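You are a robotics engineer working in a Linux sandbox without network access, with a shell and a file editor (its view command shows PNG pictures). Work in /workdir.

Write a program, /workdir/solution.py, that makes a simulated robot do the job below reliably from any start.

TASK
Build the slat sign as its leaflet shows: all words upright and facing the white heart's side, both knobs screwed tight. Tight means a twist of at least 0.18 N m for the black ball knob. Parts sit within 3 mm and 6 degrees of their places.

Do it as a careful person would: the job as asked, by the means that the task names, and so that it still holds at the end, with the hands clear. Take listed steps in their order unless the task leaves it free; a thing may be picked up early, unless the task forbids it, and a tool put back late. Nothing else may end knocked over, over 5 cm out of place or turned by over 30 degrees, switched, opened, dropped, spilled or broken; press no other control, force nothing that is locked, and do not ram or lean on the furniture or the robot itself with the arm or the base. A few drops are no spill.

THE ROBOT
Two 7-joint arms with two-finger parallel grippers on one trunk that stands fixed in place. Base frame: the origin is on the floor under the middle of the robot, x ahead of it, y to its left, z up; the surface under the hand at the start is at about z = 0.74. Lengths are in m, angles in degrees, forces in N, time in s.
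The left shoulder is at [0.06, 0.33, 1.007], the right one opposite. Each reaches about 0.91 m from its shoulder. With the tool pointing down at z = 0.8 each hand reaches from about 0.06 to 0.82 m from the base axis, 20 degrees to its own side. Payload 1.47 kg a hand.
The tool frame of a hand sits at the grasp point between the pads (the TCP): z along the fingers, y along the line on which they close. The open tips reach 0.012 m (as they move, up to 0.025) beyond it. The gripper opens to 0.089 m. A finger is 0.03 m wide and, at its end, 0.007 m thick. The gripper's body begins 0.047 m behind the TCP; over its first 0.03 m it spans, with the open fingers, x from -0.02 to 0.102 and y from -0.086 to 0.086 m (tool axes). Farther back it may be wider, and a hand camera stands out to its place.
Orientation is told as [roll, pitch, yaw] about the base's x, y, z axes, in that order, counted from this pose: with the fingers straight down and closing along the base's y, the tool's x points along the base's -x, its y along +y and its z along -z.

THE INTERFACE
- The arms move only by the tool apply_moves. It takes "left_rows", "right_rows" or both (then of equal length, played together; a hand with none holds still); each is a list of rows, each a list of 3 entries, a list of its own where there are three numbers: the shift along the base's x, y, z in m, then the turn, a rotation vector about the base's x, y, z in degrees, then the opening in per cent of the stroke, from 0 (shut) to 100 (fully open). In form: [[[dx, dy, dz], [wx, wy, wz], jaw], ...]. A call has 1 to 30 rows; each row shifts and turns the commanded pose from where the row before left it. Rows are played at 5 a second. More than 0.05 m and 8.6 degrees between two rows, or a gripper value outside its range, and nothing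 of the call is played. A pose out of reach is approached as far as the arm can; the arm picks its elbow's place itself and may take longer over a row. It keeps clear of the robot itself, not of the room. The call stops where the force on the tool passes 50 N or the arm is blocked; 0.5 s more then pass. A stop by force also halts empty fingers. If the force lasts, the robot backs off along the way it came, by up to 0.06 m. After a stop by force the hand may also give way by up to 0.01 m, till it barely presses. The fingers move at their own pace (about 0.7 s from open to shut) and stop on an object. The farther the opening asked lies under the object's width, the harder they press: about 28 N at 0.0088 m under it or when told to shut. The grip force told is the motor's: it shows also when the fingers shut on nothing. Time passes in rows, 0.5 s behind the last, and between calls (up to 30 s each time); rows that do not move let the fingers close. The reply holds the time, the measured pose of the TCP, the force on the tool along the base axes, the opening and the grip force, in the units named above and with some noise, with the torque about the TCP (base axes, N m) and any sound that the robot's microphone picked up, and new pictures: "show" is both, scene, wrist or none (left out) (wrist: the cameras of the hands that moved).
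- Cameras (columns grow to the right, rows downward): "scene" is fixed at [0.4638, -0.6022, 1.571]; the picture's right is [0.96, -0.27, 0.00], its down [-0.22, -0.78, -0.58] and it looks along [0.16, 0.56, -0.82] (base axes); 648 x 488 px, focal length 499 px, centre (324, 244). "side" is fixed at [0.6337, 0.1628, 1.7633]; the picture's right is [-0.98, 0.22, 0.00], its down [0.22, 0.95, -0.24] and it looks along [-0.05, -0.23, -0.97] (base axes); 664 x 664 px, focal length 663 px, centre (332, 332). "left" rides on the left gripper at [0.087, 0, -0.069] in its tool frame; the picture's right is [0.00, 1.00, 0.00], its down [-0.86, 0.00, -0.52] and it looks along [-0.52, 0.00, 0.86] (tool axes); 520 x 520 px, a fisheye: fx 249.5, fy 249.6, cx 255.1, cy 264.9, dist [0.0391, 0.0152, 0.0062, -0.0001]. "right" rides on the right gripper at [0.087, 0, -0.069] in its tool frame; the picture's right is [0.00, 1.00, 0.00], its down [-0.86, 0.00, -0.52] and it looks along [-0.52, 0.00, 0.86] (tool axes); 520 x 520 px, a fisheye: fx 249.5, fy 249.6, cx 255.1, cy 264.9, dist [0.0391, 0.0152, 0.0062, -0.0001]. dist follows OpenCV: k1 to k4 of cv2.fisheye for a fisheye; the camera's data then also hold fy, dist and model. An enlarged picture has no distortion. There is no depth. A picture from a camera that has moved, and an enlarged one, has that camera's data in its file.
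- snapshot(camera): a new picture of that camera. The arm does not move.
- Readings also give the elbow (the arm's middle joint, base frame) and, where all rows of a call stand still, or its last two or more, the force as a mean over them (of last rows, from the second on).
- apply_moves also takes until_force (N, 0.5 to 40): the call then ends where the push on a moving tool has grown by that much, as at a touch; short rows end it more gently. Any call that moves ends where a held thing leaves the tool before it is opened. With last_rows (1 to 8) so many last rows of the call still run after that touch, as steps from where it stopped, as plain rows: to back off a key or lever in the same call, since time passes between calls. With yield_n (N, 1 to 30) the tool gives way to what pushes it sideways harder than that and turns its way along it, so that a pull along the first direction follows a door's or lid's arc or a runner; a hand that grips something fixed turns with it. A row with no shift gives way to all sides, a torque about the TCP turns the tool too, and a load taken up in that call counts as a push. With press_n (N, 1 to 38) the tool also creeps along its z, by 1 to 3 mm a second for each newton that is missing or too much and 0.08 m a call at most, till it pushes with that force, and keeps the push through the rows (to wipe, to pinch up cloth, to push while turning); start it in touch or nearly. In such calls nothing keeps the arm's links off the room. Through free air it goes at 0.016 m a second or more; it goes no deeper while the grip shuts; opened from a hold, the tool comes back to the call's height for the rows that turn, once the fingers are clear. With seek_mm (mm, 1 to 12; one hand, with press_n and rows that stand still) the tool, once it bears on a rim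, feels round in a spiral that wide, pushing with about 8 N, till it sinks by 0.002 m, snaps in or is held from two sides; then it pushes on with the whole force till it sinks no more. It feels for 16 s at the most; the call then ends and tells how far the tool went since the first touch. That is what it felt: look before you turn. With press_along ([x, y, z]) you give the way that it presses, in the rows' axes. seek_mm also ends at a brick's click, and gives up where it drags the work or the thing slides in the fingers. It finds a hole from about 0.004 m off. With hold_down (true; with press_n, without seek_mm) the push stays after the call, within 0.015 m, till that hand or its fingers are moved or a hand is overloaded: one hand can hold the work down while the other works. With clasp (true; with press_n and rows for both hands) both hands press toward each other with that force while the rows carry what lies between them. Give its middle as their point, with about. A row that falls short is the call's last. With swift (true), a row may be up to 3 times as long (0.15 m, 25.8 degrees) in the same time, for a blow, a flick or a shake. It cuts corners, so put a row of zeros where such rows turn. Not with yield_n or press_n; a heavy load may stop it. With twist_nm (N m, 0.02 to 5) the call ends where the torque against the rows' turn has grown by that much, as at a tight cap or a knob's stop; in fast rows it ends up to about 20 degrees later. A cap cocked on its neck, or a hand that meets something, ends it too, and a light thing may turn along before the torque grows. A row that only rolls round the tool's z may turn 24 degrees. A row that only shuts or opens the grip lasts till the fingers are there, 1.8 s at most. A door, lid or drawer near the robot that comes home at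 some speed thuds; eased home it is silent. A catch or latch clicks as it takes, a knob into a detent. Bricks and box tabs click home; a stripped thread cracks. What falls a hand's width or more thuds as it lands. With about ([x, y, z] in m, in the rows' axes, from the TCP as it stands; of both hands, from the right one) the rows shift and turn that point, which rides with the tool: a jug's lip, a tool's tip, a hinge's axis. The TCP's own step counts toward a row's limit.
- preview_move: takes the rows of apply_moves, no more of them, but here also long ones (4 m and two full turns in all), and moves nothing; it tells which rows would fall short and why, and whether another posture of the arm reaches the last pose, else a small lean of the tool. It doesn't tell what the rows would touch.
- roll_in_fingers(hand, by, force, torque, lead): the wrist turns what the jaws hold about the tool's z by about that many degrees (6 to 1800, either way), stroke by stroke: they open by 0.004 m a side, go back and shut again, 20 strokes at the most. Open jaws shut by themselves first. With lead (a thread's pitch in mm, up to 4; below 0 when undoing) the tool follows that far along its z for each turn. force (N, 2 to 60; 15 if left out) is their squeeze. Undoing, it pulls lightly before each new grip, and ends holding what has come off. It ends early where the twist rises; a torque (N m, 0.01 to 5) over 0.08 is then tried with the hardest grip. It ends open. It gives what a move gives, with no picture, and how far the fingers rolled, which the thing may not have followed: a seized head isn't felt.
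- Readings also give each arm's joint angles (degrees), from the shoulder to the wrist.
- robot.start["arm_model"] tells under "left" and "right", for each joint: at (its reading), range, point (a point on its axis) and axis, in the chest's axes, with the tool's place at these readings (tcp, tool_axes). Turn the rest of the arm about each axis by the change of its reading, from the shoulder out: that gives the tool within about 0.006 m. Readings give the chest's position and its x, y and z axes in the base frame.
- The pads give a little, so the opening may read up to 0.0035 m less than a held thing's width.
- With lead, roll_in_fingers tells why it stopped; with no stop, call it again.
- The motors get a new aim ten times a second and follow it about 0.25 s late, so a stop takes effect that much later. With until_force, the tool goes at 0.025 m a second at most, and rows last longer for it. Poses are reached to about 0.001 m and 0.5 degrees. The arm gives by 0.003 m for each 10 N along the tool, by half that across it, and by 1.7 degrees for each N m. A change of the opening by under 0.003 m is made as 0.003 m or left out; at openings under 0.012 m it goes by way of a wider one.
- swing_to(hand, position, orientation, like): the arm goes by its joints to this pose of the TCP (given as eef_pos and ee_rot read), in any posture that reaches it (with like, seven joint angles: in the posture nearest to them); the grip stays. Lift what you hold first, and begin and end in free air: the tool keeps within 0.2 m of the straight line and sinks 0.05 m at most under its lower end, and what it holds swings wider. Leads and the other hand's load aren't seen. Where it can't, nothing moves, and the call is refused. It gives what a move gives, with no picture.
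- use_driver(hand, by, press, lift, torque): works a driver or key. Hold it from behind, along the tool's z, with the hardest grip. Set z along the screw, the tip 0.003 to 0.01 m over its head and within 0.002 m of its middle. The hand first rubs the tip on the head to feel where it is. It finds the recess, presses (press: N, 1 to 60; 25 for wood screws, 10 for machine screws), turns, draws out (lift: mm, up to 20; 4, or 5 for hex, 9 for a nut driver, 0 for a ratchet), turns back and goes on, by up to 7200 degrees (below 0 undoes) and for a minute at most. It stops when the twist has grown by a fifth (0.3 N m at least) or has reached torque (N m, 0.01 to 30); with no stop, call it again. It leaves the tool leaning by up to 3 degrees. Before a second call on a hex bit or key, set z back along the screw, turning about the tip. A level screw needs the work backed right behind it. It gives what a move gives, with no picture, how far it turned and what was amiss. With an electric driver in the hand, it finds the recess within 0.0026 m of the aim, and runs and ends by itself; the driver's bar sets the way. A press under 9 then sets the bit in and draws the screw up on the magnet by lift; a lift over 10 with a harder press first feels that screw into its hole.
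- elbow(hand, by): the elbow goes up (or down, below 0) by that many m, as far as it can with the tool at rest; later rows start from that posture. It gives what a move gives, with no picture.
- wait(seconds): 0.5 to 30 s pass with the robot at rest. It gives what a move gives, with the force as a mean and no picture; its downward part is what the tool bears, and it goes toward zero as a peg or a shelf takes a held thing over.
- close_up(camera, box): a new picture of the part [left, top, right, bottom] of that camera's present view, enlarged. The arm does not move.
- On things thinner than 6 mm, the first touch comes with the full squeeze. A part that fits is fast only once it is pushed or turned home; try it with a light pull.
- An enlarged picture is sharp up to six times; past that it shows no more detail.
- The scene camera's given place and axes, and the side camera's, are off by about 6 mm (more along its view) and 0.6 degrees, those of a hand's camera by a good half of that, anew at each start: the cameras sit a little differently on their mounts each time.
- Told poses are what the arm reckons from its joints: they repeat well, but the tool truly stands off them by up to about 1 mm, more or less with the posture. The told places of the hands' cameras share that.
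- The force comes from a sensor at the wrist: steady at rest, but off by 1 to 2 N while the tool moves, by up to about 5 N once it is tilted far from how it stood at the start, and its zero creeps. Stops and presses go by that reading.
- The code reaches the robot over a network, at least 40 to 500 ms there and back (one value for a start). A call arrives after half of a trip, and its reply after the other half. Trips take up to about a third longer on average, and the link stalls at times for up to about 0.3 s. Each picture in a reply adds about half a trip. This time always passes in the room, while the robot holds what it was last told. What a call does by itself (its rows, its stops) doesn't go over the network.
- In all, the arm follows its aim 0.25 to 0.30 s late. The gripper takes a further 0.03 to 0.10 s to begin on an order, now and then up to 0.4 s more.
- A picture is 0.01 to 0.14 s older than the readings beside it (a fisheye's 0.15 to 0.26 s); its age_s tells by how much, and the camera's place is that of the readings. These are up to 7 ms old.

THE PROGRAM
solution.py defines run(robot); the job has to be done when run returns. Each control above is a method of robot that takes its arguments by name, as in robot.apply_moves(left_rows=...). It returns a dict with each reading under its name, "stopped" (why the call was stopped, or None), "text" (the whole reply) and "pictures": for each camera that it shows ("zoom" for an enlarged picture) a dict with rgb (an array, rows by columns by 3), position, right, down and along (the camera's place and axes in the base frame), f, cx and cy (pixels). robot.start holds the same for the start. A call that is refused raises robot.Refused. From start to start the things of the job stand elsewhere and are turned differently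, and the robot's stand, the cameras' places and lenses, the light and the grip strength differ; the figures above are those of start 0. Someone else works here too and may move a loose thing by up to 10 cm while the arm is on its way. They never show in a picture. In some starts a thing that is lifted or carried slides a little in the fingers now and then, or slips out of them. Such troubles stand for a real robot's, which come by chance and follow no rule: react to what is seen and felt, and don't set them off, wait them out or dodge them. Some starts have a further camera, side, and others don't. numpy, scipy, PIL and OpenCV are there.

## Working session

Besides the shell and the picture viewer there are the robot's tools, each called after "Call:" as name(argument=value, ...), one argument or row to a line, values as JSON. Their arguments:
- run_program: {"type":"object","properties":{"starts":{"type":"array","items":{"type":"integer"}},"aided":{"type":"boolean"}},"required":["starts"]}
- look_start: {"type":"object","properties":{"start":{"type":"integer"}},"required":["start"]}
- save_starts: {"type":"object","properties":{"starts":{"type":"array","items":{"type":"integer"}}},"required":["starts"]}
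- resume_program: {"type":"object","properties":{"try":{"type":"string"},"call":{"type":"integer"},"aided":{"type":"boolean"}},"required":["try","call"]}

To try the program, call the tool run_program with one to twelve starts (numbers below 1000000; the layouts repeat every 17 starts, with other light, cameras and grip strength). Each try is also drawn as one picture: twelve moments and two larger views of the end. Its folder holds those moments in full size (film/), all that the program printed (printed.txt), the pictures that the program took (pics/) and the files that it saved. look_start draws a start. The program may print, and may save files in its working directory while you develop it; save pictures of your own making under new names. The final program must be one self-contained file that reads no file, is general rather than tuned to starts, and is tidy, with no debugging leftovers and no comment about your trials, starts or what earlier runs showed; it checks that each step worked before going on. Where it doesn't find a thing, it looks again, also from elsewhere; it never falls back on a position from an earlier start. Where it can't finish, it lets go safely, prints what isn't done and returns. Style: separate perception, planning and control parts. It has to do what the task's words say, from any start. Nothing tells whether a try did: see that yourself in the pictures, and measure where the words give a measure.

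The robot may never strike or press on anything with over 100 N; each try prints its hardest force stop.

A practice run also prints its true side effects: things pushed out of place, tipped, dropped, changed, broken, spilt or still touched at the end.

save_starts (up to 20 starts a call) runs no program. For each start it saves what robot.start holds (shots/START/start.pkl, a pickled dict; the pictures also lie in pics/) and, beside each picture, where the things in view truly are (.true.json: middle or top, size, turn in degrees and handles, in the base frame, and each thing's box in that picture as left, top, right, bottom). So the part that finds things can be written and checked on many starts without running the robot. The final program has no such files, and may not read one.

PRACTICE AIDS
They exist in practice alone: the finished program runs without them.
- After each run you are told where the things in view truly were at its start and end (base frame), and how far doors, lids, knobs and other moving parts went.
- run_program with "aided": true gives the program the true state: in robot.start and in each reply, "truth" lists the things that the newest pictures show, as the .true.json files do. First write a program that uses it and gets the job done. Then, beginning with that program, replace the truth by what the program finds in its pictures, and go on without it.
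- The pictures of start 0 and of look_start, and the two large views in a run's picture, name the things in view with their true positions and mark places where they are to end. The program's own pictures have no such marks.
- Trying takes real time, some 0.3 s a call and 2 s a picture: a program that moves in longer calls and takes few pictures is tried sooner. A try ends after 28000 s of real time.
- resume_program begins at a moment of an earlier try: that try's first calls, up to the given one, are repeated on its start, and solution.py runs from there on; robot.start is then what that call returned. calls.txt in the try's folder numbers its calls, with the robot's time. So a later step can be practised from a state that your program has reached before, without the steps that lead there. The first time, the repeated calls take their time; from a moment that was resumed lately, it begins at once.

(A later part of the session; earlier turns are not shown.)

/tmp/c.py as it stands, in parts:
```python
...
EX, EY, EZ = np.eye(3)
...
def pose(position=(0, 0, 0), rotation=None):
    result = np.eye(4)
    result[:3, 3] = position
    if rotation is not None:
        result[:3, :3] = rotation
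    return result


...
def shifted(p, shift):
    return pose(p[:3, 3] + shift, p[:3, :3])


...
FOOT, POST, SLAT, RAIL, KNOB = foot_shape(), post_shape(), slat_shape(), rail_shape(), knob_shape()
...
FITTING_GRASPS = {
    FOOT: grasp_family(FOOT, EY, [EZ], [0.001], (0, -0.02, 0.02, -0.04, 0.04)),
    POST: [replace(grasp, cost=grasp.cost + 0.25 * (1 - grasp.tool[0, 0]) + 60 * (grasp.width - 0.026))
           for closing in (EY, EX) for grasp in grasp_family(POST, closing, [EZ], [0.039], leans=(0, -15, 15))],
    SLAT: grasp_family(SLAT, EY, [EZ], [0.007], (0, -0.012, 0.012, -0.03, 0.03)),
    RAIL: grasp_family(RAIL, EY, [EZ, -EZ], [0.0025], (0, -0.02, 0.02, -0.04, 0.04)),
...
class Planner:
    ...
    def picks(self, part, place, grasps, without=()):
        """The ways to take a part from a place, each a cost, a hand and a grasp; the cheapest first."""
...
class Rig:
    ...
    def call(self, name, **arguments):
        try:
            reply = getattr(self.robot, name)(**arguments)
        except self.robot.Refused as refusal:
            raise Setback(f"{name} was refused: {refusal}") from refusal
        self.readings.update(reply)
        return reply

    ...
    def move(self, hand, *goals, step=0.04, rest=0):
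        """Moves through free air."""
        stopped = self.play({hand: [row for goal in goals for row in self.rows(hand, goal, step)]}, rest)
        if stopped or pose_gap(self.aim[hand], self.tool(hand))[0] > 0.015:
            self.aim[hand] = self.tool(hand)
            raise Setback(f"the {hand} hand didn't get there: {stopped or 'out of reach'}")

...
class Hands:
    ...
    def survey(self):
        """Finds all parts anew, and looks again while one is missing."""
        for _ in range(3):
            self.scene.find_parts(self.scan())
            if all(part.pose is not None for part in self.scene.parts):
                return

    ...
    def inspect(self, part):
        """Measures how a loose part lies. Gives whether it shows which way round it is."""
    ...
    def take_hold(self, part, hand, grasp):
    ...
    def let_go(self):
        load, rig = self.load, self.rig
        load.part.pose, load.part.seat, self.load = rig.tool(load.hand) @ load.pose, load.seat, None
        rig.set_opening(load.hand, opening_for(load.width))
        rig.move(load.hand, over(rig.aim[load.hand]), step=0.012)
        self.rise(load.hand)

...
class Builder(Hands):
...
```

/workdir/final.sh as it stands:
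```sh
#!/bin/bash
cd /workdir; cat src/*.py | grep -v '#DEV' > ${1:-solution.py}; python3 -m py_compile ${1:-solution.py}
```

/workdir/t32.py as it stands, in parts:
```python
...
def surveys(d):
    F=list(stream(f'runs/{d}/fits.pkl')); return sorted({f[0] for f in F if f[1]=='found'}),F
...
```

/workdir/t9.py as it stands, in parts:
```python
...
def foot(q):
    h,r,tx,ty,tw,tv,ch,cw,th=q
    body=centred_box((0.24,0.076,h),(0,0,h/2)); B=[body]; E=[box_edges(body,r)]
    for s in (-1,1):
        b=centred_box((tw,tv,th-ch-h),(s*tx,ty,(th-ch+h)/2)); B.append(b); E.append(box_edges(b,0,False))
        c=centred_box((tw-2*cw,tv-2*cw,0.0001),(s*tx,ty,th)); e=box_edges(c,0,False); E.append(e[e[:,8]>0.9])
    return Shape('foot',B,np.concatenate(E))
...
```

```bash
cd /workdir && for r in 043_start168 023_start134 031_start1052 031_start1069 042_start173 042_start190 042_start183 042_start200 042_start166; do echo $r; awk '/== foot/{n=1} /== first post/{n=0} n' runs/$r/out.txt | grep -A40 "grip" | grep -o "F\[[^]]*\] M[-0-9.]* w[0-9.]*" | awk '{printf "%s%s ", $3, substr($5,1,3)}' | cut -c1-200; echo; done
```

```text
043_start168
-2.1]w76 -2.5]w76 -2.0]w76 -2.3]w76 -2.3]w76 -2.2]w76 -1.7]w76 0.4]w87 0.1]w87 -0.2]w87 0.4]w87 0.3]w87 0.0]w87 0.4]w87 

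023_start134
-2.7]w76 -3.4]w76 -2.3]w76 -2.7]w76 -2.6]w76 -2.3]w76 -0.4]w87 -0.3]w87 -1.0]w87 0.0]w87 0.0]w87 -0.4]w87 -0.4]w87 

031_start1052
-2.5]w76 -3.0]w76 -2.6]w76 -2.7]w76 -2.4]w76 -2.4]w76 0.0]w87 -0.2]w87 -0.5]w87 0.0]w87 -0.1]w87 -0.3]w87 -0.2]w87 

031_start1069
-2.1]w76 -2.5]w76 -2.2]w76 -2.0]w76 -2.1]w76 -1.8]w76 -2.2]w76 0.3]w87 0.6]w87 0.4]w87 0.5]w87 0.6]w87 0.5]w87 0.7]w87 

042_start173
-3.1]w75 -2.9]w75 -2.8]w75 -3.0]w75 -2.8]w75 -2.5]w75 -0.5]w87 -0.6]w87 0.2]w87 0.1]w87 -0.4]w87 -0.4]w87 -0.4]w87 

042_start190
-2.9]w76 -2.6]w76 -2.6]w76 -2.6]w76 -2.4]w76 -2.4]w76 -1.8]w76 0.2]w87 -0.2]w87 0.4]w87 0.0]w87 0.1]w87 0.1]w87 0.1]w87 

042_start183
-2.1]w76 -2.1]w76 -2.5]w76 -2.1]w76 -2.5]w76 -2.1]w76 0.3]w87 0.2]w87 0.5]w87 0.1]w87 0.2]w87 0.4]w87 0.2]w87 

042_start200
-2.5]w75 -2.5]w75 -2.2]w75 -2.4]w75 -2.2]w75 -2.1]w75 0.3]w87 0.1]w87 -0.1]w87 0.2]w87 0.2]w87 0.5]w87 0.2]w87 

042_start166
-2.8]w76 -3.1]w76 -2.4]w76 -2.4]w76 -2.4]w76 -2.4]w76 0.2]w87 0.0]w87 -0.5]w87 0.1]w87 0.2]w87 0.3]w87 0.0]w87 
```

```bash
cd /workdir && cat > x15.py <<'EOF'

def run(robot):
    b = Builder(robot); b.survey(); foot = b.scene.foot; b.inspect(foot); rig = b.rig
    _, hand, grasp = b.planner.picks(foot, foot.pose, FITTING_GRASPS[FOOT])[0]
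    b.take_hold(foot, hand, grasp)
    F = lambda: np.array(rig.call("wait", seconds=1.0)[hand + "_wrist_force"])
    t = rig.aim[hand]
    rig.move(hand, shifted(t, EZ * 0.01), step=0.005, rest=3); f0 = F()
    out = []
    d = foot.pose[:3, 0]
    rig.move(hand, shifted(t, -EZ * 0.004), step=0.002, rest=3)
    for s in (1, -1, 1):
        for k in range(2):
            rig.move(hand, shifted(t, -EZ * 0.004 + d * s * (0.006 + 0.004 * k)), step=0.002)
            f = np.array(rig.readings[hand + "_wrist_force"]) - f0
            out.append((round(float(abs(f @ d) / f[2]), 2), round(float(f[2]))))
    print(hand, out)
    rig.move(hand, t); b.let_go()
EOF
./final.sh /tmp/c.py && cat /tmp/c.py x15.py > solution.py
```

```text
(no output)
```

Call:
run_program(
  starts=[168,15,0,1,2,4,5,8,9,12,14,16],
  aided=true,
)

```text
start 168: the program ran to its end; ended at 113 s after 64 calls; force stops 0; side effects: none; picture: runs/044_start168/film.png
truly, at the start (base frame, m): sign foot middle [0.608, -0.1, 0.771], turned 92.0 degrees; grooved post middle [0.596, -0.429, 0.826], turned 124.0 degrees; grooved post middle [0.601, -0.318, 0.826], turned -169.0 degrees; brown slat middle [0.623, 0.17, 0.765], turned 42.0 degrees; green slat middle [0.54, 0.125, 0.765], turned -90.0 degrees; white slat middle [0.343, -0.023, 0.765], turned 122.0 degrees; black slat middle [0.459, 0.195, 0.765], turned -85.0 degrees; top rail middle [0.35, -0.31, 0.756], turned -88.0 degrees; black ball knob middle [0.284, -0.259, 0.76], turned 116.0 degrees; black ball knob middle [0.473, -0.456, 0.764], turned 114.0 degrees; blue project board middle [0.465, -0.12, 0.749], turned -90.0 degrees
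truly, at the end (base frame, m): sign foot middle [0.608, -0.099, 0.771], turned 92.0 degrees; grooved post middle [0.596, -0.429, 0.826], turned 124.0 degrees; grooved post middle [0.601, -0.318, 0.826], turned -169.0 degrees; brown slat middle [0.623, 0.17, 0.765], turned 42.0 degrees; green slat middle [0.54, 0.125, 0.765], turned -90.0 degrees; white slat middle [0.343, -0.023, 0.765], turned 122.0 degrees; black slat middle [0.459, 0.195, 0.765], turned -85.0 degrees; top rail middle [0.35, -0.31, 0.756], turned -88.0 degrees; black ball knob middle [0.284, -0.259, 0.76], turned 116.0 degrees; black ball knob middle [0.473, -0.456, 0.764], turned 114.0 degrees; slat sign leaflet middle [0.808, -0.158, 0.873], turned -81.0 degrees; blue project board middle [0.465, -0.12, 0.749], turned -90.0 degrees; tea towel middle [0.608, 0.443, 0.757], its own corners [[0.734, 0.445, 0.742], [0.638, 0.453, 0.741], [0.485, 0.375, 0.741], [0.557, 0.485, 0.755]], 19% lying open
right [(0.39, 6), (0.48, 7), (0.5, 7), (0.61, 7), (0.52, 9), (0.47, 8)]

start 15: the program ran to its end; ended at 131 s after 64 calls; force stops 0; side effects: none; picture: runs/044_start15/film.png
truly, at the start (base frame, m): sign foot middle [0.608, -0.1, 0.771], turned 92.0 degrees; grooved post middle [0.596, -0.429, 0.826], turned 124.0 degrees; grooved post middle [0.601, -0.318, 0.826], turned -169.0 degrees; brown slat middle [0.623, 0.17, 0.765], turned 42.0 degrees; green slat middle [0.54, 0.125, 0.765], turned -90.0 degrees; white slat middle [0.343, -0.023, 0.765], turned 122.0 degrees; black slat middle [0.459, 0.195, 0.765], turned -85.0 degrees; top rail middle [0.35, -0.31, 0.756], turned -88.0 degrees; black ball knob middle [0.284, -0.259, 0.76], turned 116.0 degrees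; black ball knob middle [0.473, -0.456, 0.764], turned 114.0 degrees; blue project board middle [0.465, -0.12, 0.749], turned -90.0 degrees
truly, at the end (base frame, m): sign foot middle [0.609, -0.1, 0.771], turned 92.0 degrees; grooved post middle [0.596, -0.429, 0.826], turned 124.0 degrees; grooved post middle [0.601, -0.318, 0.826], turned -169.0 degrees; brown slat middle [0.623, 0.17, 0.765], turned 42.0 degrees; green slat middle [0.54, 0.125, 0.765], turned -90.0 degrees; white slat middle [0.343, -0.023, 0.765], turned 122.0 degrees; black slat middle [0.459, 0.195, 0.765], turned -85.0 degrees; top rail middle [0.35, -0.31, 0.756], turned -88.0 degrees; black ball knob middle [0.284, -0.259, 0.76], turned 116.0 degrees; black ball knob middle [0.473, -0.456, 0.764], turned 114.0 degrees; slat sign leaflet middle [0.808, -0.158, 0.873], turned -81.0 degrees; blue project board middle [0.465, -0.12, 0.749], turned -90.0 degrees; tea towel middle [0.608, 0.443, 0.757], its own corners [[0.734, 0.445, 0.742], [0.638, 0.453, 0.741], [0.485, 0.375, 0.741], [0.557, 0.485, 0.755]], 19% lying open
right [(0.52, 7), (0.37, 7), (0.55, 7), (0.58, 7), (0.55, 8), (0.35, 8)]

start 0: the program ran to its end; ended at 115 s after 64 calls; force stops 0; side effects: none; picture: runs/044_start0/film.png
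truly, at the start (base frame, m): sign foot middle [0.592, -0.068, 0.771], turned 116.0 degrees; grooved post middle [0.632, -0.393, 0.826], turned 75.0 degrees; grooved post middle [0.637, -0.231, 0.826], turned 180.0 degrees; brown slat middle [0.491, 0.257, 0.765], turned 85.0 degrees; green slat middle [0.575, 0.178, 0.765], turned -89.0 degrees; white slat middle [0.405, 0.007, 0.765], turned -144.0 degrees; black slat middle [0.647, 0.179, 0.765], turned 76.0 degrees; top rail middle [0.39, -0.259, 0.756], turned -87.0 degrees; black ball knob middle [0.457, -0.268, 0.764], turned -111.0 degrees; black ball knob middle [0.525, -0.341, 0.764], turned -110.0 degrees; blue project board middle [0.503, -0.068, 0.749], turned -89.0 degrees
truly, at the end (base frame, m): sign foot middle [0.592, -0.067, 0.771], turned 116.0 degrees; grooved post middle [0.632, -0.393, 0.826], turned 75.0 degrees; grooved post middle [0.637, -0.231, 0.826], turned 180.0 degrees; brown slat middle [0.491, 0.257, 0.765], turned 85.0 degrees; green slat middle [0.575, 0.178, 0.765], turned -89.0 degrees; white slat middle [0.405, 0.007, 0.765], turned -144.0 degrees; black slat middle [0.647, 0.179, 0.765], turned 76.0 degrees; top rail middle [0.39, -0.259, 0.756], turned -87.0 degrees; black ball knob middle [0.457, -0.268, 0.764], turned -111.0 degrees; black ball knob middle [0.525, -0.341, 0.764], turned -110.0 degrees; blue project board middle [0.503, -0.068, 0.749], turned -89.0 degrees; slat sign leaflet middle [0.836, -0.124, 0.873], turned -76.0 degrees
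right [(0.62, 6), (0.35, 9), (0.5, 6), (0.46, 8), (0.61, 6), (0.32, 9)]

start 1: the program ran to its end; ended at 121 s after 65 calls; force stops 0; side effects: none; picture: runs/044_start1/film.png
truly, at the start (base frame, m): sign foot middle [0.435, -0.07, 0.771], turned -90.0 degrees; grooved post middle [0.519, -0.341, 0.826], turned -89.0 degrees; grooved post middle [0.469, -0.368, 0.826], turned -118.0 degrees; brown slat middle [0.264, 0.215, 0.765], turned -107.0 degrees; green slat middle [0.584, 0.094, 0.765], turned -100.0 degrees; white slat middle [0.331, 0.114, 0.765], turned 92.0 degrees; black slat middle [0.43, 0.175, 0.765], turned -90.0 degrees; top rail middle [0.3, -0.26, 0.756], turned -88.0 degrees; black ball knob middle [0.404, -0.232, 0.764], turned -151.0 degrees; black ball knob middle [0.467, -0.313, 0.764], turned 170.0 degrees; blue project board middle [0.415, -0.07, 0.749], turned -90.0 degrees; slat sign leaflet middle [0.75, -0.099, 0.873], turned -80.0 degrees
truly, at the end (base frame, m): sign foot middle [0.435, -0.071, 0.771], turned -90.0 degrees; grooved post middle [0.519, -0.341, 0.826], turned -89.0 degrees; grooved post middle [0.469, -0.368, 0.826], turned -118.0 degrees; brown slat middle [0.264, 0.215, 0.765], turned -107.0 degrees; green slat middle [0.584, 0.094, 0.765], turned -100.0 degrees; white slat middle [0.331, 0.114, 0.765], turned 92.0 degrees; black slat middle [0.43, 0.175, 0.765], turned -90.0 degrees; top rail middle [0.3, -0.26, 0.756], turned -88.0 degrees; black ball knob middle [0.404, -0.232, 0.764], turned -151.0 degrees; black ball knob middle [0.467, -0.313, 0.764], turned 170.0 degrees; blue project board middle [0.415, -0.07, 0.749], turned -90.0 degrees; slat sign leaflet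 middle [0.75, -0.099, 0.873], turned -80.0 degrees
left [(0.51, 7), (0.57, 8), (0.64, 6), (0.41, 7), (0.6, 9), (0.54, 8)]

start 2: the program ran to its end; ended at 126 s after 65 calls; force stops 0; side effects: none; picture: runs/044_start2/film.png
truly, at the start (base frame, m): sign foot middle [0.486, -0.129, 0.771], turned -55.0 degrees; grooved post middle [0.373, -0.293, 0.826], turned -130.0 degrees; grooved post middle [0.498, -0.304, 0.826], turned 67.0 degrees; brown slat middle [0.364, 0.118, 0.765], turned -89.0 degrees; green slat middle [0.452, 0.184, 0.765], turned 120.0 degrees; white slat middle [0.268, 0.189, 0.765], turned -101.0 degrees; black slat middle [0.553, 0.125, 0.765], turned -100.0 degrees; top rail middle [0.302, -0.318, 0.756], turned -87.0 degrees; black ball knob middle [0.567, -0.323, 0.764], turned -84.0 degrees; black ball knob middle [0.489, -0.385, 0.764], turned -22.0 degrees; blue project board middle [0.414, -0.126, 0.749], turned -89.0 degrees; slat sign leaflet middle [0.739, -0.002, 0.873], turned -92.0 degrees
truly, at the end (base frame, m): sign foot middle [0.487, -0.128, 0.771], turned -55.0 degrees; grooved post middle [0.373, -0.293, 0.826], turned -130.0 degrees; grooved post middle [0.498, -0.304, 0.826], turned 67.0 degrees; brown slat middle [0.364, 0.118, 0.765], turned -89.0 degrees; green slat middle [0.452, 0.184, 0.765], turned 120.0 degrees; white slat middle [0.268, 0.189, 0.765], turned -101.0 degrees; black slat middle [0.553, 0.125, 0.765], turned -100.0 degrees; top rail middle [0.302, -0.318, 0.756], turned -87.0 degrees; black ball knob middle [0.567, -0.323, 0.764], turned -84.0 degrees; black ball knob middle [0.489, -0.385, 0.764], turned -22.0 degrees; blue project board middle [0.414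, -0.126, 0.749], turned -89.0 degrees; slat sign leaflet middle [0.739, -0.002, 0.873], turned -92.0 degrees; tea towel middle [0.558, 0.493, 0.757], its own corners [[0.684, 0.495, 0.742], [0.588, 0.503, 0.741], [0.435, 0.425, 0.741], [0.507, 0.535, 0.755]], 19% lying open
right [(0.57, 5), (0.47, 7), (0.58, 6), (0.39, 10), (0.42, 8), (0.57, 5)]

start 4: the program ran to its end; ended at 150 s after 64 calls; force stops 0; side effects: none; picture: runs/044_start4/film.png
truly, at the start (base frame, m): sign foot middle [0.505, -0.093, 0.771], turned 9.0 degrees; grooved post middle [0.637, -0.331, 0.826], turned -116.0 degrees; grooved post middle [0.524, -0.548, 0.753], turned 177.0 degrees; brown slat middle [0.471, 0.141, 0.765], turned -91.0 degrees; green slat middle [0.655, -0.028, 0.765], turned 87.0 degrees; white slat middle [0.392, 0.207, 0.765], turned -116.0 degrees; black slat middle [0.533, 0.094, 0.765], turned -99.0 degrees; top rail middle [0.395, -0.292, 0.756], turned -89.0 degrees; black ball knob middle [0.534, -0.408, 0.764], turned -97.0 degrees; black ball knob middle [0.331, -0.067, 0.76], turned -152.0 degrees; blue project board middle [0.513, -0.104, 0.749], turned -91.0 degrees; slat sign leaflet middle [0.857, -0.167, 0.873], turned -106.0 degrees
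truly, at the end (base frame, m): sign foot middle [0.506, -0.094, 0.771], turned 9.0 degrees; grooved post middle [0.638, -0.331, 0.826], turned -116.0 degrees; grooved post middle [0.524, -0.548, 0.753], turned 177.0 degrees; brown slat middle [0.471, 0.141, 0.765], turned -91.0 degrees; green slat middle [0.655, -0.028, 0.765], turned 87.0 degrees; white slat middle [0.392, 0.207, 0.765], turned -116.0 degrees; black slat middle [0.533, 0.094, 0.765], turned -99.0 degrees; top rail middle [0.395, -0.292, 0.756], turned -89.0 degrees; black ball knob middle [0.534, -0.407, 0.764], turned -97.0 degrees; black ball knob middle [0.331, -0.067, 0.76], turned -152.0 degrees; blue project board middle [0.513, -0.104, 0.749], turned -91.0 degrees; slat sign leaflet middle [0.857, -0.167, 0.873], turned -106.0 degrees
right [(0.45, 9), (0.61, 10), (0.41, 7), (0.44, 6), (0.59, 10), (0.6, 10)]

start 5: the program ran to its end; ended at 114 s after 64 calls; force stops 0; side effects: none; picture: runs/044_start5/film.png
truly, at the start (base frame, m): sign foot middle [0.502, -0.068, 0.771], turned 110.0 degrees; grooved post middle [0.554, -0.343, 0.826], turned -167.0 degrees; grooved post middle [0.437, -0.339, 0.826], turned -23.0 degrees; brown slat middle [0.539, 0.171, 0.765], turned 83.0 degrees; green slat middle [0.261, 0.231, 0.765], turned 68.0 degrees; white slat middle [0.372, 0.258, 0.765], turned 87.0 degrees; black slat middle [0.429, 0.166, 0.765], turned -91.0 degrees; top rail middle [0.293, -0.267, 0.756], turned -89.0 degrees; black ball knob middle [0.219, -0.306, 0.754], turned 90.0 degrees; black ball knob middle [0.56, -0.256, 0.764], turned 125.0 degrees; blue project board middle [0.411, -0.079, 0.749], turned -91.0 degrees; slat sign leaflet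 middle [0.719, -0.057, 0.873], turned -86.0 degrees
truly, at the end (base frame, m): sign foot middle [0.502, -0.067, 0.771], turned 110.0 degrees; grooved post middle [0.555, -0.343, 0.826], turned -167.0 degrees; grooved post middle [0.437, -0.339, 0.826], turned -23.0 degrees; brown slat middle [0.539, 0.171, 0.765], turned 83.0 degrees; green slat middle [0.261, 0.231, 0.765], turned 68.0 degrees; white slat middle [0.372, 0.258, 0.765], turned 87.0 degrees; black slat middle [0.429, 0.166, 0.765], turned -91.0 degrees; top rail middle [0.293, -0.267, 0.756], turned -89.0 degrees; black ball knob middle [0.219, -0.306, 0.754], turned 90.0 degrees; black ball knob middle [0.56, -0.256, 0.764], turned 125.0 degrees; blue project board middle [0.411, -0.079, 0.749], turned -91.0 degrees; slat sign leaflet middle [0.719, -0.057, 0.873], turned -86.0 degrees; tea towel middle [0.558, 0.493, 0.757], its own corners [[0.684, 0.495, 0.742], [0.588, 0.503, 0.741], [0.435, 0.425, 0.741], [0.507, 0.535, 0.755]], 19% lying open
right [(0.62, 7), (0.6, 7), (0.58, 7), (0.44, 8), (0.63, 7), (0.55, 8)]

start 8: the program ran to its end; ended at 126 s after 66 calls; force stops 0; side effects: none; picture: runs/044_start8/film.png
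truly, at the start (base frame, m): sign foot middle [0.383, -0.108, 0.771], turned 95.0 degrees; grooved post middle [0.559, -0.295, 0.826], turned -43.0 degrees; grooved post middle [0.463, -0.315, 0.826], turned -19.0 degrees; brown slat middle [0.294, 0.194, 0.765], turned -137.0 degrees; green slat middle [0.553, 0.017, 0.765], turned 68.0 degrees; white slat middle [0.258, 0.028, 0.765], turned -73.0 degrees; black slat middle [0.43, 0.175, 0.765], turned -90.0 degrees; top rail middle [0.3, -0.26, 0.756], turned -88.0 degrees; black ball knob middle [0.526, -0.44, 0.754], turned -139.0 degrees; black ball knob middle [0.465, -0.436, 0.755], turned 10.0 degrees; blue project board middle [0.415, -0.07, 0.749], turned -90.0 degrees; slat sign leaflet middle [0.732, -0.142, 0.873], turned -92.0 degrees
truly, at the end (base frame, m): sign foot middle [0.383, -0.108, 0.771], turned 95.0 degrees; grooved post middle [0.559, -0.295, 0.826], turned -43.0 degrees; grooved post middle [0.463, -0.315, 0.826], turned -19.0 degrees; brown slat middle [0.294, 0.194, 0.765], turned -137.0 degrees; green slat middle [0.553, 0.017, 0.765], turned 68.0 degrees; white slat middle [0.258, 0.028, 0.765], turned -73.0 degrees; black slat middle [0.43, 0.175, 0.765], turned -90.0 degrees; top rail middle [0.3, -0.26, 0.756], turned -88.0 degrees; black ball knob middle [0.526, -0.44, 0.754], turned -139.0 degrees; black ball knob middle [0.465, -0.436, 0.755], turned 10.0 degrees; blue project board middle [0.415, -0.07, 0.749], turned -90.0 degrees; slat sign leaflet middle [0.732, -0.142, 0.873], turned -92.0 degrees
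left [(0.5, 6), (0.6, 6), (0.53, 10), (0.59, 10), (0.62, 7), (0.67, 7)]

start 9: the program ran to its end; ended at 131 s after 65 calls; force stops 0; side effects: none; picture: runs/044_start9/film.png
truly, at the start (base frame, m): sign foot middle [0.544, 0.001, 0.771], turned 108.0 degrees; grooved post middle [0.624, -0.286, 0.826], turned -141.0 degrees; grooved post middle [0.564, -0.348, 0.826], turned 13.0 degrees; brown slat middle [0.424, 0.228, 0.765], turned -89.0 degrees; green slat middle [0.556, 0.327, 0.765], turned 119.0 degrees; white slat middle [0.341, 0.267, 0.765], turned -46.0 degrees; black slat middle [0.329, 0.084, 0.765], turned -42.0 degrees; top rail middle [0.359, -0.208, 0.756], turned -87.0 degrees; black ball knob middle [0.562, -0.274, 0.764], turned 28.0 degrees; black ball knob middle [0.579, -0.188, 0.764], turned -70.0 degrees; blue project board middle [0.472, -0.017, 0.749], turned -89.0 degrees; slat sign leaflet middle [0.798, 0.052, 0.873], turned -96.0 degrees
truly, at the end (base frame, m): sign foot middle [0.544, 0.001, 0.771], turned 108.0 degrees; grooved post middle [0.624, -0.286, 0.826], turned -141.0 degrees; grooved post middle [0.564, -0.348, 0.826], turned 13.0 degrees; brown slat middle [0.424, 0.228, 0.765], turned -89.0 degrees; green slat middle [0.556, 0.327, 0.765], turned 119.0 degrees; white slat middle [0.341, 0.267, 0.765], turned -46.0 degrees; black slat middle [0.329, 0.084, 0.765], turned -42.0 degrees; top rail middle [0.359, -0.208, 0.756], turned -87.0 degrees; black ball knob middle [0.562, -0.274, 0.764], turned 28.0 degrees; black ball knob middle [0.579, -0.188, 0.764], turned -70.0 degrees; blue project board middle [0.472, -0.017, 0.749], turned -89.0 degrees; slat sign leaflet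 middle [0.798, 0.052, 0.873], turned -96.0 degrees; tea towel middle [0.608, 0.543, 0.757], its own corners [[0.734, 0.545, 0.742], [0.638, 0.553, 0.741], [0.485, 0.475, 0.741], [0.557, 0.585, 0.755]], 19% lying open
right [(0.51, 8), (0.52, 8), (0.55, 6), (0.32, 8), (0.64, 8), (0.5, 10)]

start 12: the program ran to its end; ended at 119 s after 65 calls; force stops 0; side effects: none; picture: runs/044_start12/film.png
truly, at the start (base frame, m): sign foot middle [0.42, 0.034, 0.771], turned -3.0 degrees; grooved post middle [0.537, -0.329, 0.826], turned -157.0 degrees; grooved post middle [0.531, -0.232, 0.826], turned -99.0 degrees; brown slat middle [0.348, 0.183, 0.765], turned 94.0 degrees; green slat middle [0.48, 0.14, 0.765], turned 165.0 degrees; white slat middle [0.397, 0.278, 0.765], turned 92.0 degrees; black slat middle [0.549, 0.277, 0.765], turned -107.0 degrees; top rail middle [0.288, -0.178, 0.756], turned -90.0 degrees; black ball knob middle [0.372, -0.275, 0.764], turned -156.0 degrees; black ball knob middle [0.551, -0.164, 0.764], turned 159.0 degrees; blue project board middle [0.41, 0.008, 0.749], turned -92.0 degrees; slat sign leaflet middle [0.731, 0.115, 0.873], turned -83.0 degrees
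truly, at the end (base frame, m): sign foot middle [0.419, 0.033, 0.771], turned -3.0 degrees; grooved post middle [0.537, -0.329, 0.826], turned -157.0 degrees; grooved post middle [0.531, -0.232, 0.826], turned -99.0 degrees; brown slat middle [0.348, 0.183, 0.765], turned 94.0 degrees; green slat middle [0.48, 0.14, 0.765], turned 165.0 degrees; white slat middle [0.397, 0.278, 0.765], turned 92.0 degrees; black slat middle [0.549, 0.277, 0.765], turned -107.0 degrees; top rail middle [0.288, -0.178, 0.756], turned -90.0 degrees; black ball knob middle [0.372, -0.275, 0.764], turned -156.0 degrees; black ball knob middle [0.551, -0.164, 0.764], turned 159.0 degrees; blue project board middle [0.41, 0.008, 0.749], turned -92.0 degrees; slat sign leaflet middle [0.731, 0.115, 0.873], turned -83.0 degrees; tea towel middle [0.558, 0.593, 0.757], its own corners [[0.684, 0.595, 0.742], [0.588, 0.603, 0.741], [0.435, 0.525, 0.741], [0.507, 0.635, 0.755]], 19% lying open
right [(0.65, 11), (0.57, 11), (0.49, 8), (0.49, 8), (0.61, 10), (0.45, 8)]

start 14: the program ran to its end; ended at 136 s after 64 calls; force stops 0; side effects: none; picture: runs/044_start14/film.png
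truly, at the start (base frame, m): sign foot middle [0.371, 0.094, 0.771], turned -8.0 degrees; grooved post middle [0.36, -0.142, 0.826], turned 35.0 degrees; grooved post middle [0.447, -0.276, 0.826], turned -103.0 degrees; brown slat middle [0.34, 0.355, 0.765], turned -75.0 degrees; green slat middle [0.438, 0.209, 0.765], turned -170.0 degrees; white slat middle [0.263, 0.258, 0.765], turned -110.0 degrees; black slat middle [0.563, 0.18, 0.765], turned 95.0 degrees; top rail middle [0.291, -0.137, 0.756], turned -88.0 degrees; black ball knob middle [0.565, -0.136, 0.764], turned -166.0 degrees; black ball knob middle [0.516, -0.191, 0.764], turned 40.0 degrees; blue project board middle [0.407, 0.052, 0.749], turned -90.0 degrees; slat sign leaflet middle [0.733, 0.172, 0.873], turned -81.0 degrees
truly, at the end (base frame, m): sign foot middle [0.37, 0.094, 0.771], turned -8.0 degrees; grooved post middle [0.36, -0.142, 0.826], turned 35.0 degrees; grooved post middle [0.447, -0.276, 0.826], turned -103.0 degrees; brown slat middle [0.34, 0.355, 0.765], turned -75.0 degrees; green slat middle [0.439, 0.209, 0.765], turned -170.0 degrees; white slat middle [0.263, 0.258, 0.765], turned -110.0 degrees; black slat middle [0.563, 0.18, 0.765], turned 95.0 degrees; top rail middle [0.291, -0.137, 0.756], turned -88.0 degrees; black ball knob middle [0.565, -0.136, 0.764], turned -166.0 degrees; black ball knob middle [0.516, -0.191, 0.764], turned 40.0 degrees; blue project board middle [0.407, 0.052, 0.749], turned -90.0 degrees; slat sign leaflet middle [0.733, 0.172, 0.873], turned -81.0 degrees
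left [(0.43, 10), (0.45, 10), (0.63, 6), (0.45, 7), (0.39, 12), (0.41, 11)]

start 16: the program ran to its end; ended at 134 s after 65 calls; force stops 0; side effects: none; picture: runs/044_start16/film.png
truly, at the start (base frame, m): sign foot middle [0.387, -0.107, 0.771], turned 88.0 degrees; grooved post middle [0.534, -0.323, 0.826], turned 2.0 degrees; grooved post middle [0.467, -0.277, 0.826], turned 179.0 degrees; brown slat middle [0.577, 0.06, 0.765], turned 88.0 degrees; green slat middle [0.263, 0.131, 0.765], turned 86.0 degrees; white slat middle [0.302, 0.118, 0.765], turned -89.0 degrees; black slat middle [0.422, 0.121, 0.765], turned -89.0 degrees; top rail middle [0.303, -0.317, 0.756], turned -87.0 degrees; black ball knob middle [0.445, -0.447, 0.764], turned -112.0 degrees; black ball knob middle [0.367, -0.326, 0.764], turned -124.0 degrees; blue project board middle [0.413, -0.125, 0.749], turned -89.0 degrees
truly, at the end (base frame, m): sign foot middle [0.386, -0.107, 0.771], turned 88.0 degrees; grooved post middle [0.534, -0.323, 0.826], turned 2.0 degrees; grooved post middle [0.467, -0.277, 0.826], turned 179.0 degrees; brown slat middle [0.577, 0.06, 0.765], turned 88.0 degrees; green slat middle [0.263, 0.131, 0.765], turned 86.0 degrees; white slat middle [0.302, 0.118, 0.765], turned -89.0 degrees; black slat middle [0.422, 0.121, 0.765], turned -89.0 degrees; top rail middle [0.303, -0.317, 0.756], turned -87.0 degrees; black ball knob middle [0.445, -0.447, 0.764], turned -112.0 degrees; black ball knob middle [0.367, -0.326, 0.764], turned -124.0 degrees; blue project board middle [0.413, -0.125, 0.749], turned -89.0 degrees; slat sign leaflet middle [0.745, -0.133, 0.873], turned -86.0 degrees
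left [(0.63, 6), (0.42, 7), (0.65, 9), (0.48, 9), (0.45, 7), (0.42, 8)]
```

```bash
cd /workdir && ./final.sh && md5sum solution.py final_v8.py
```

```text
b22868c6250f1c00335ef55f5cf2f787  solution.py
b22868c6250f1c00335ef55f5cf2f787  final_v8.py
```

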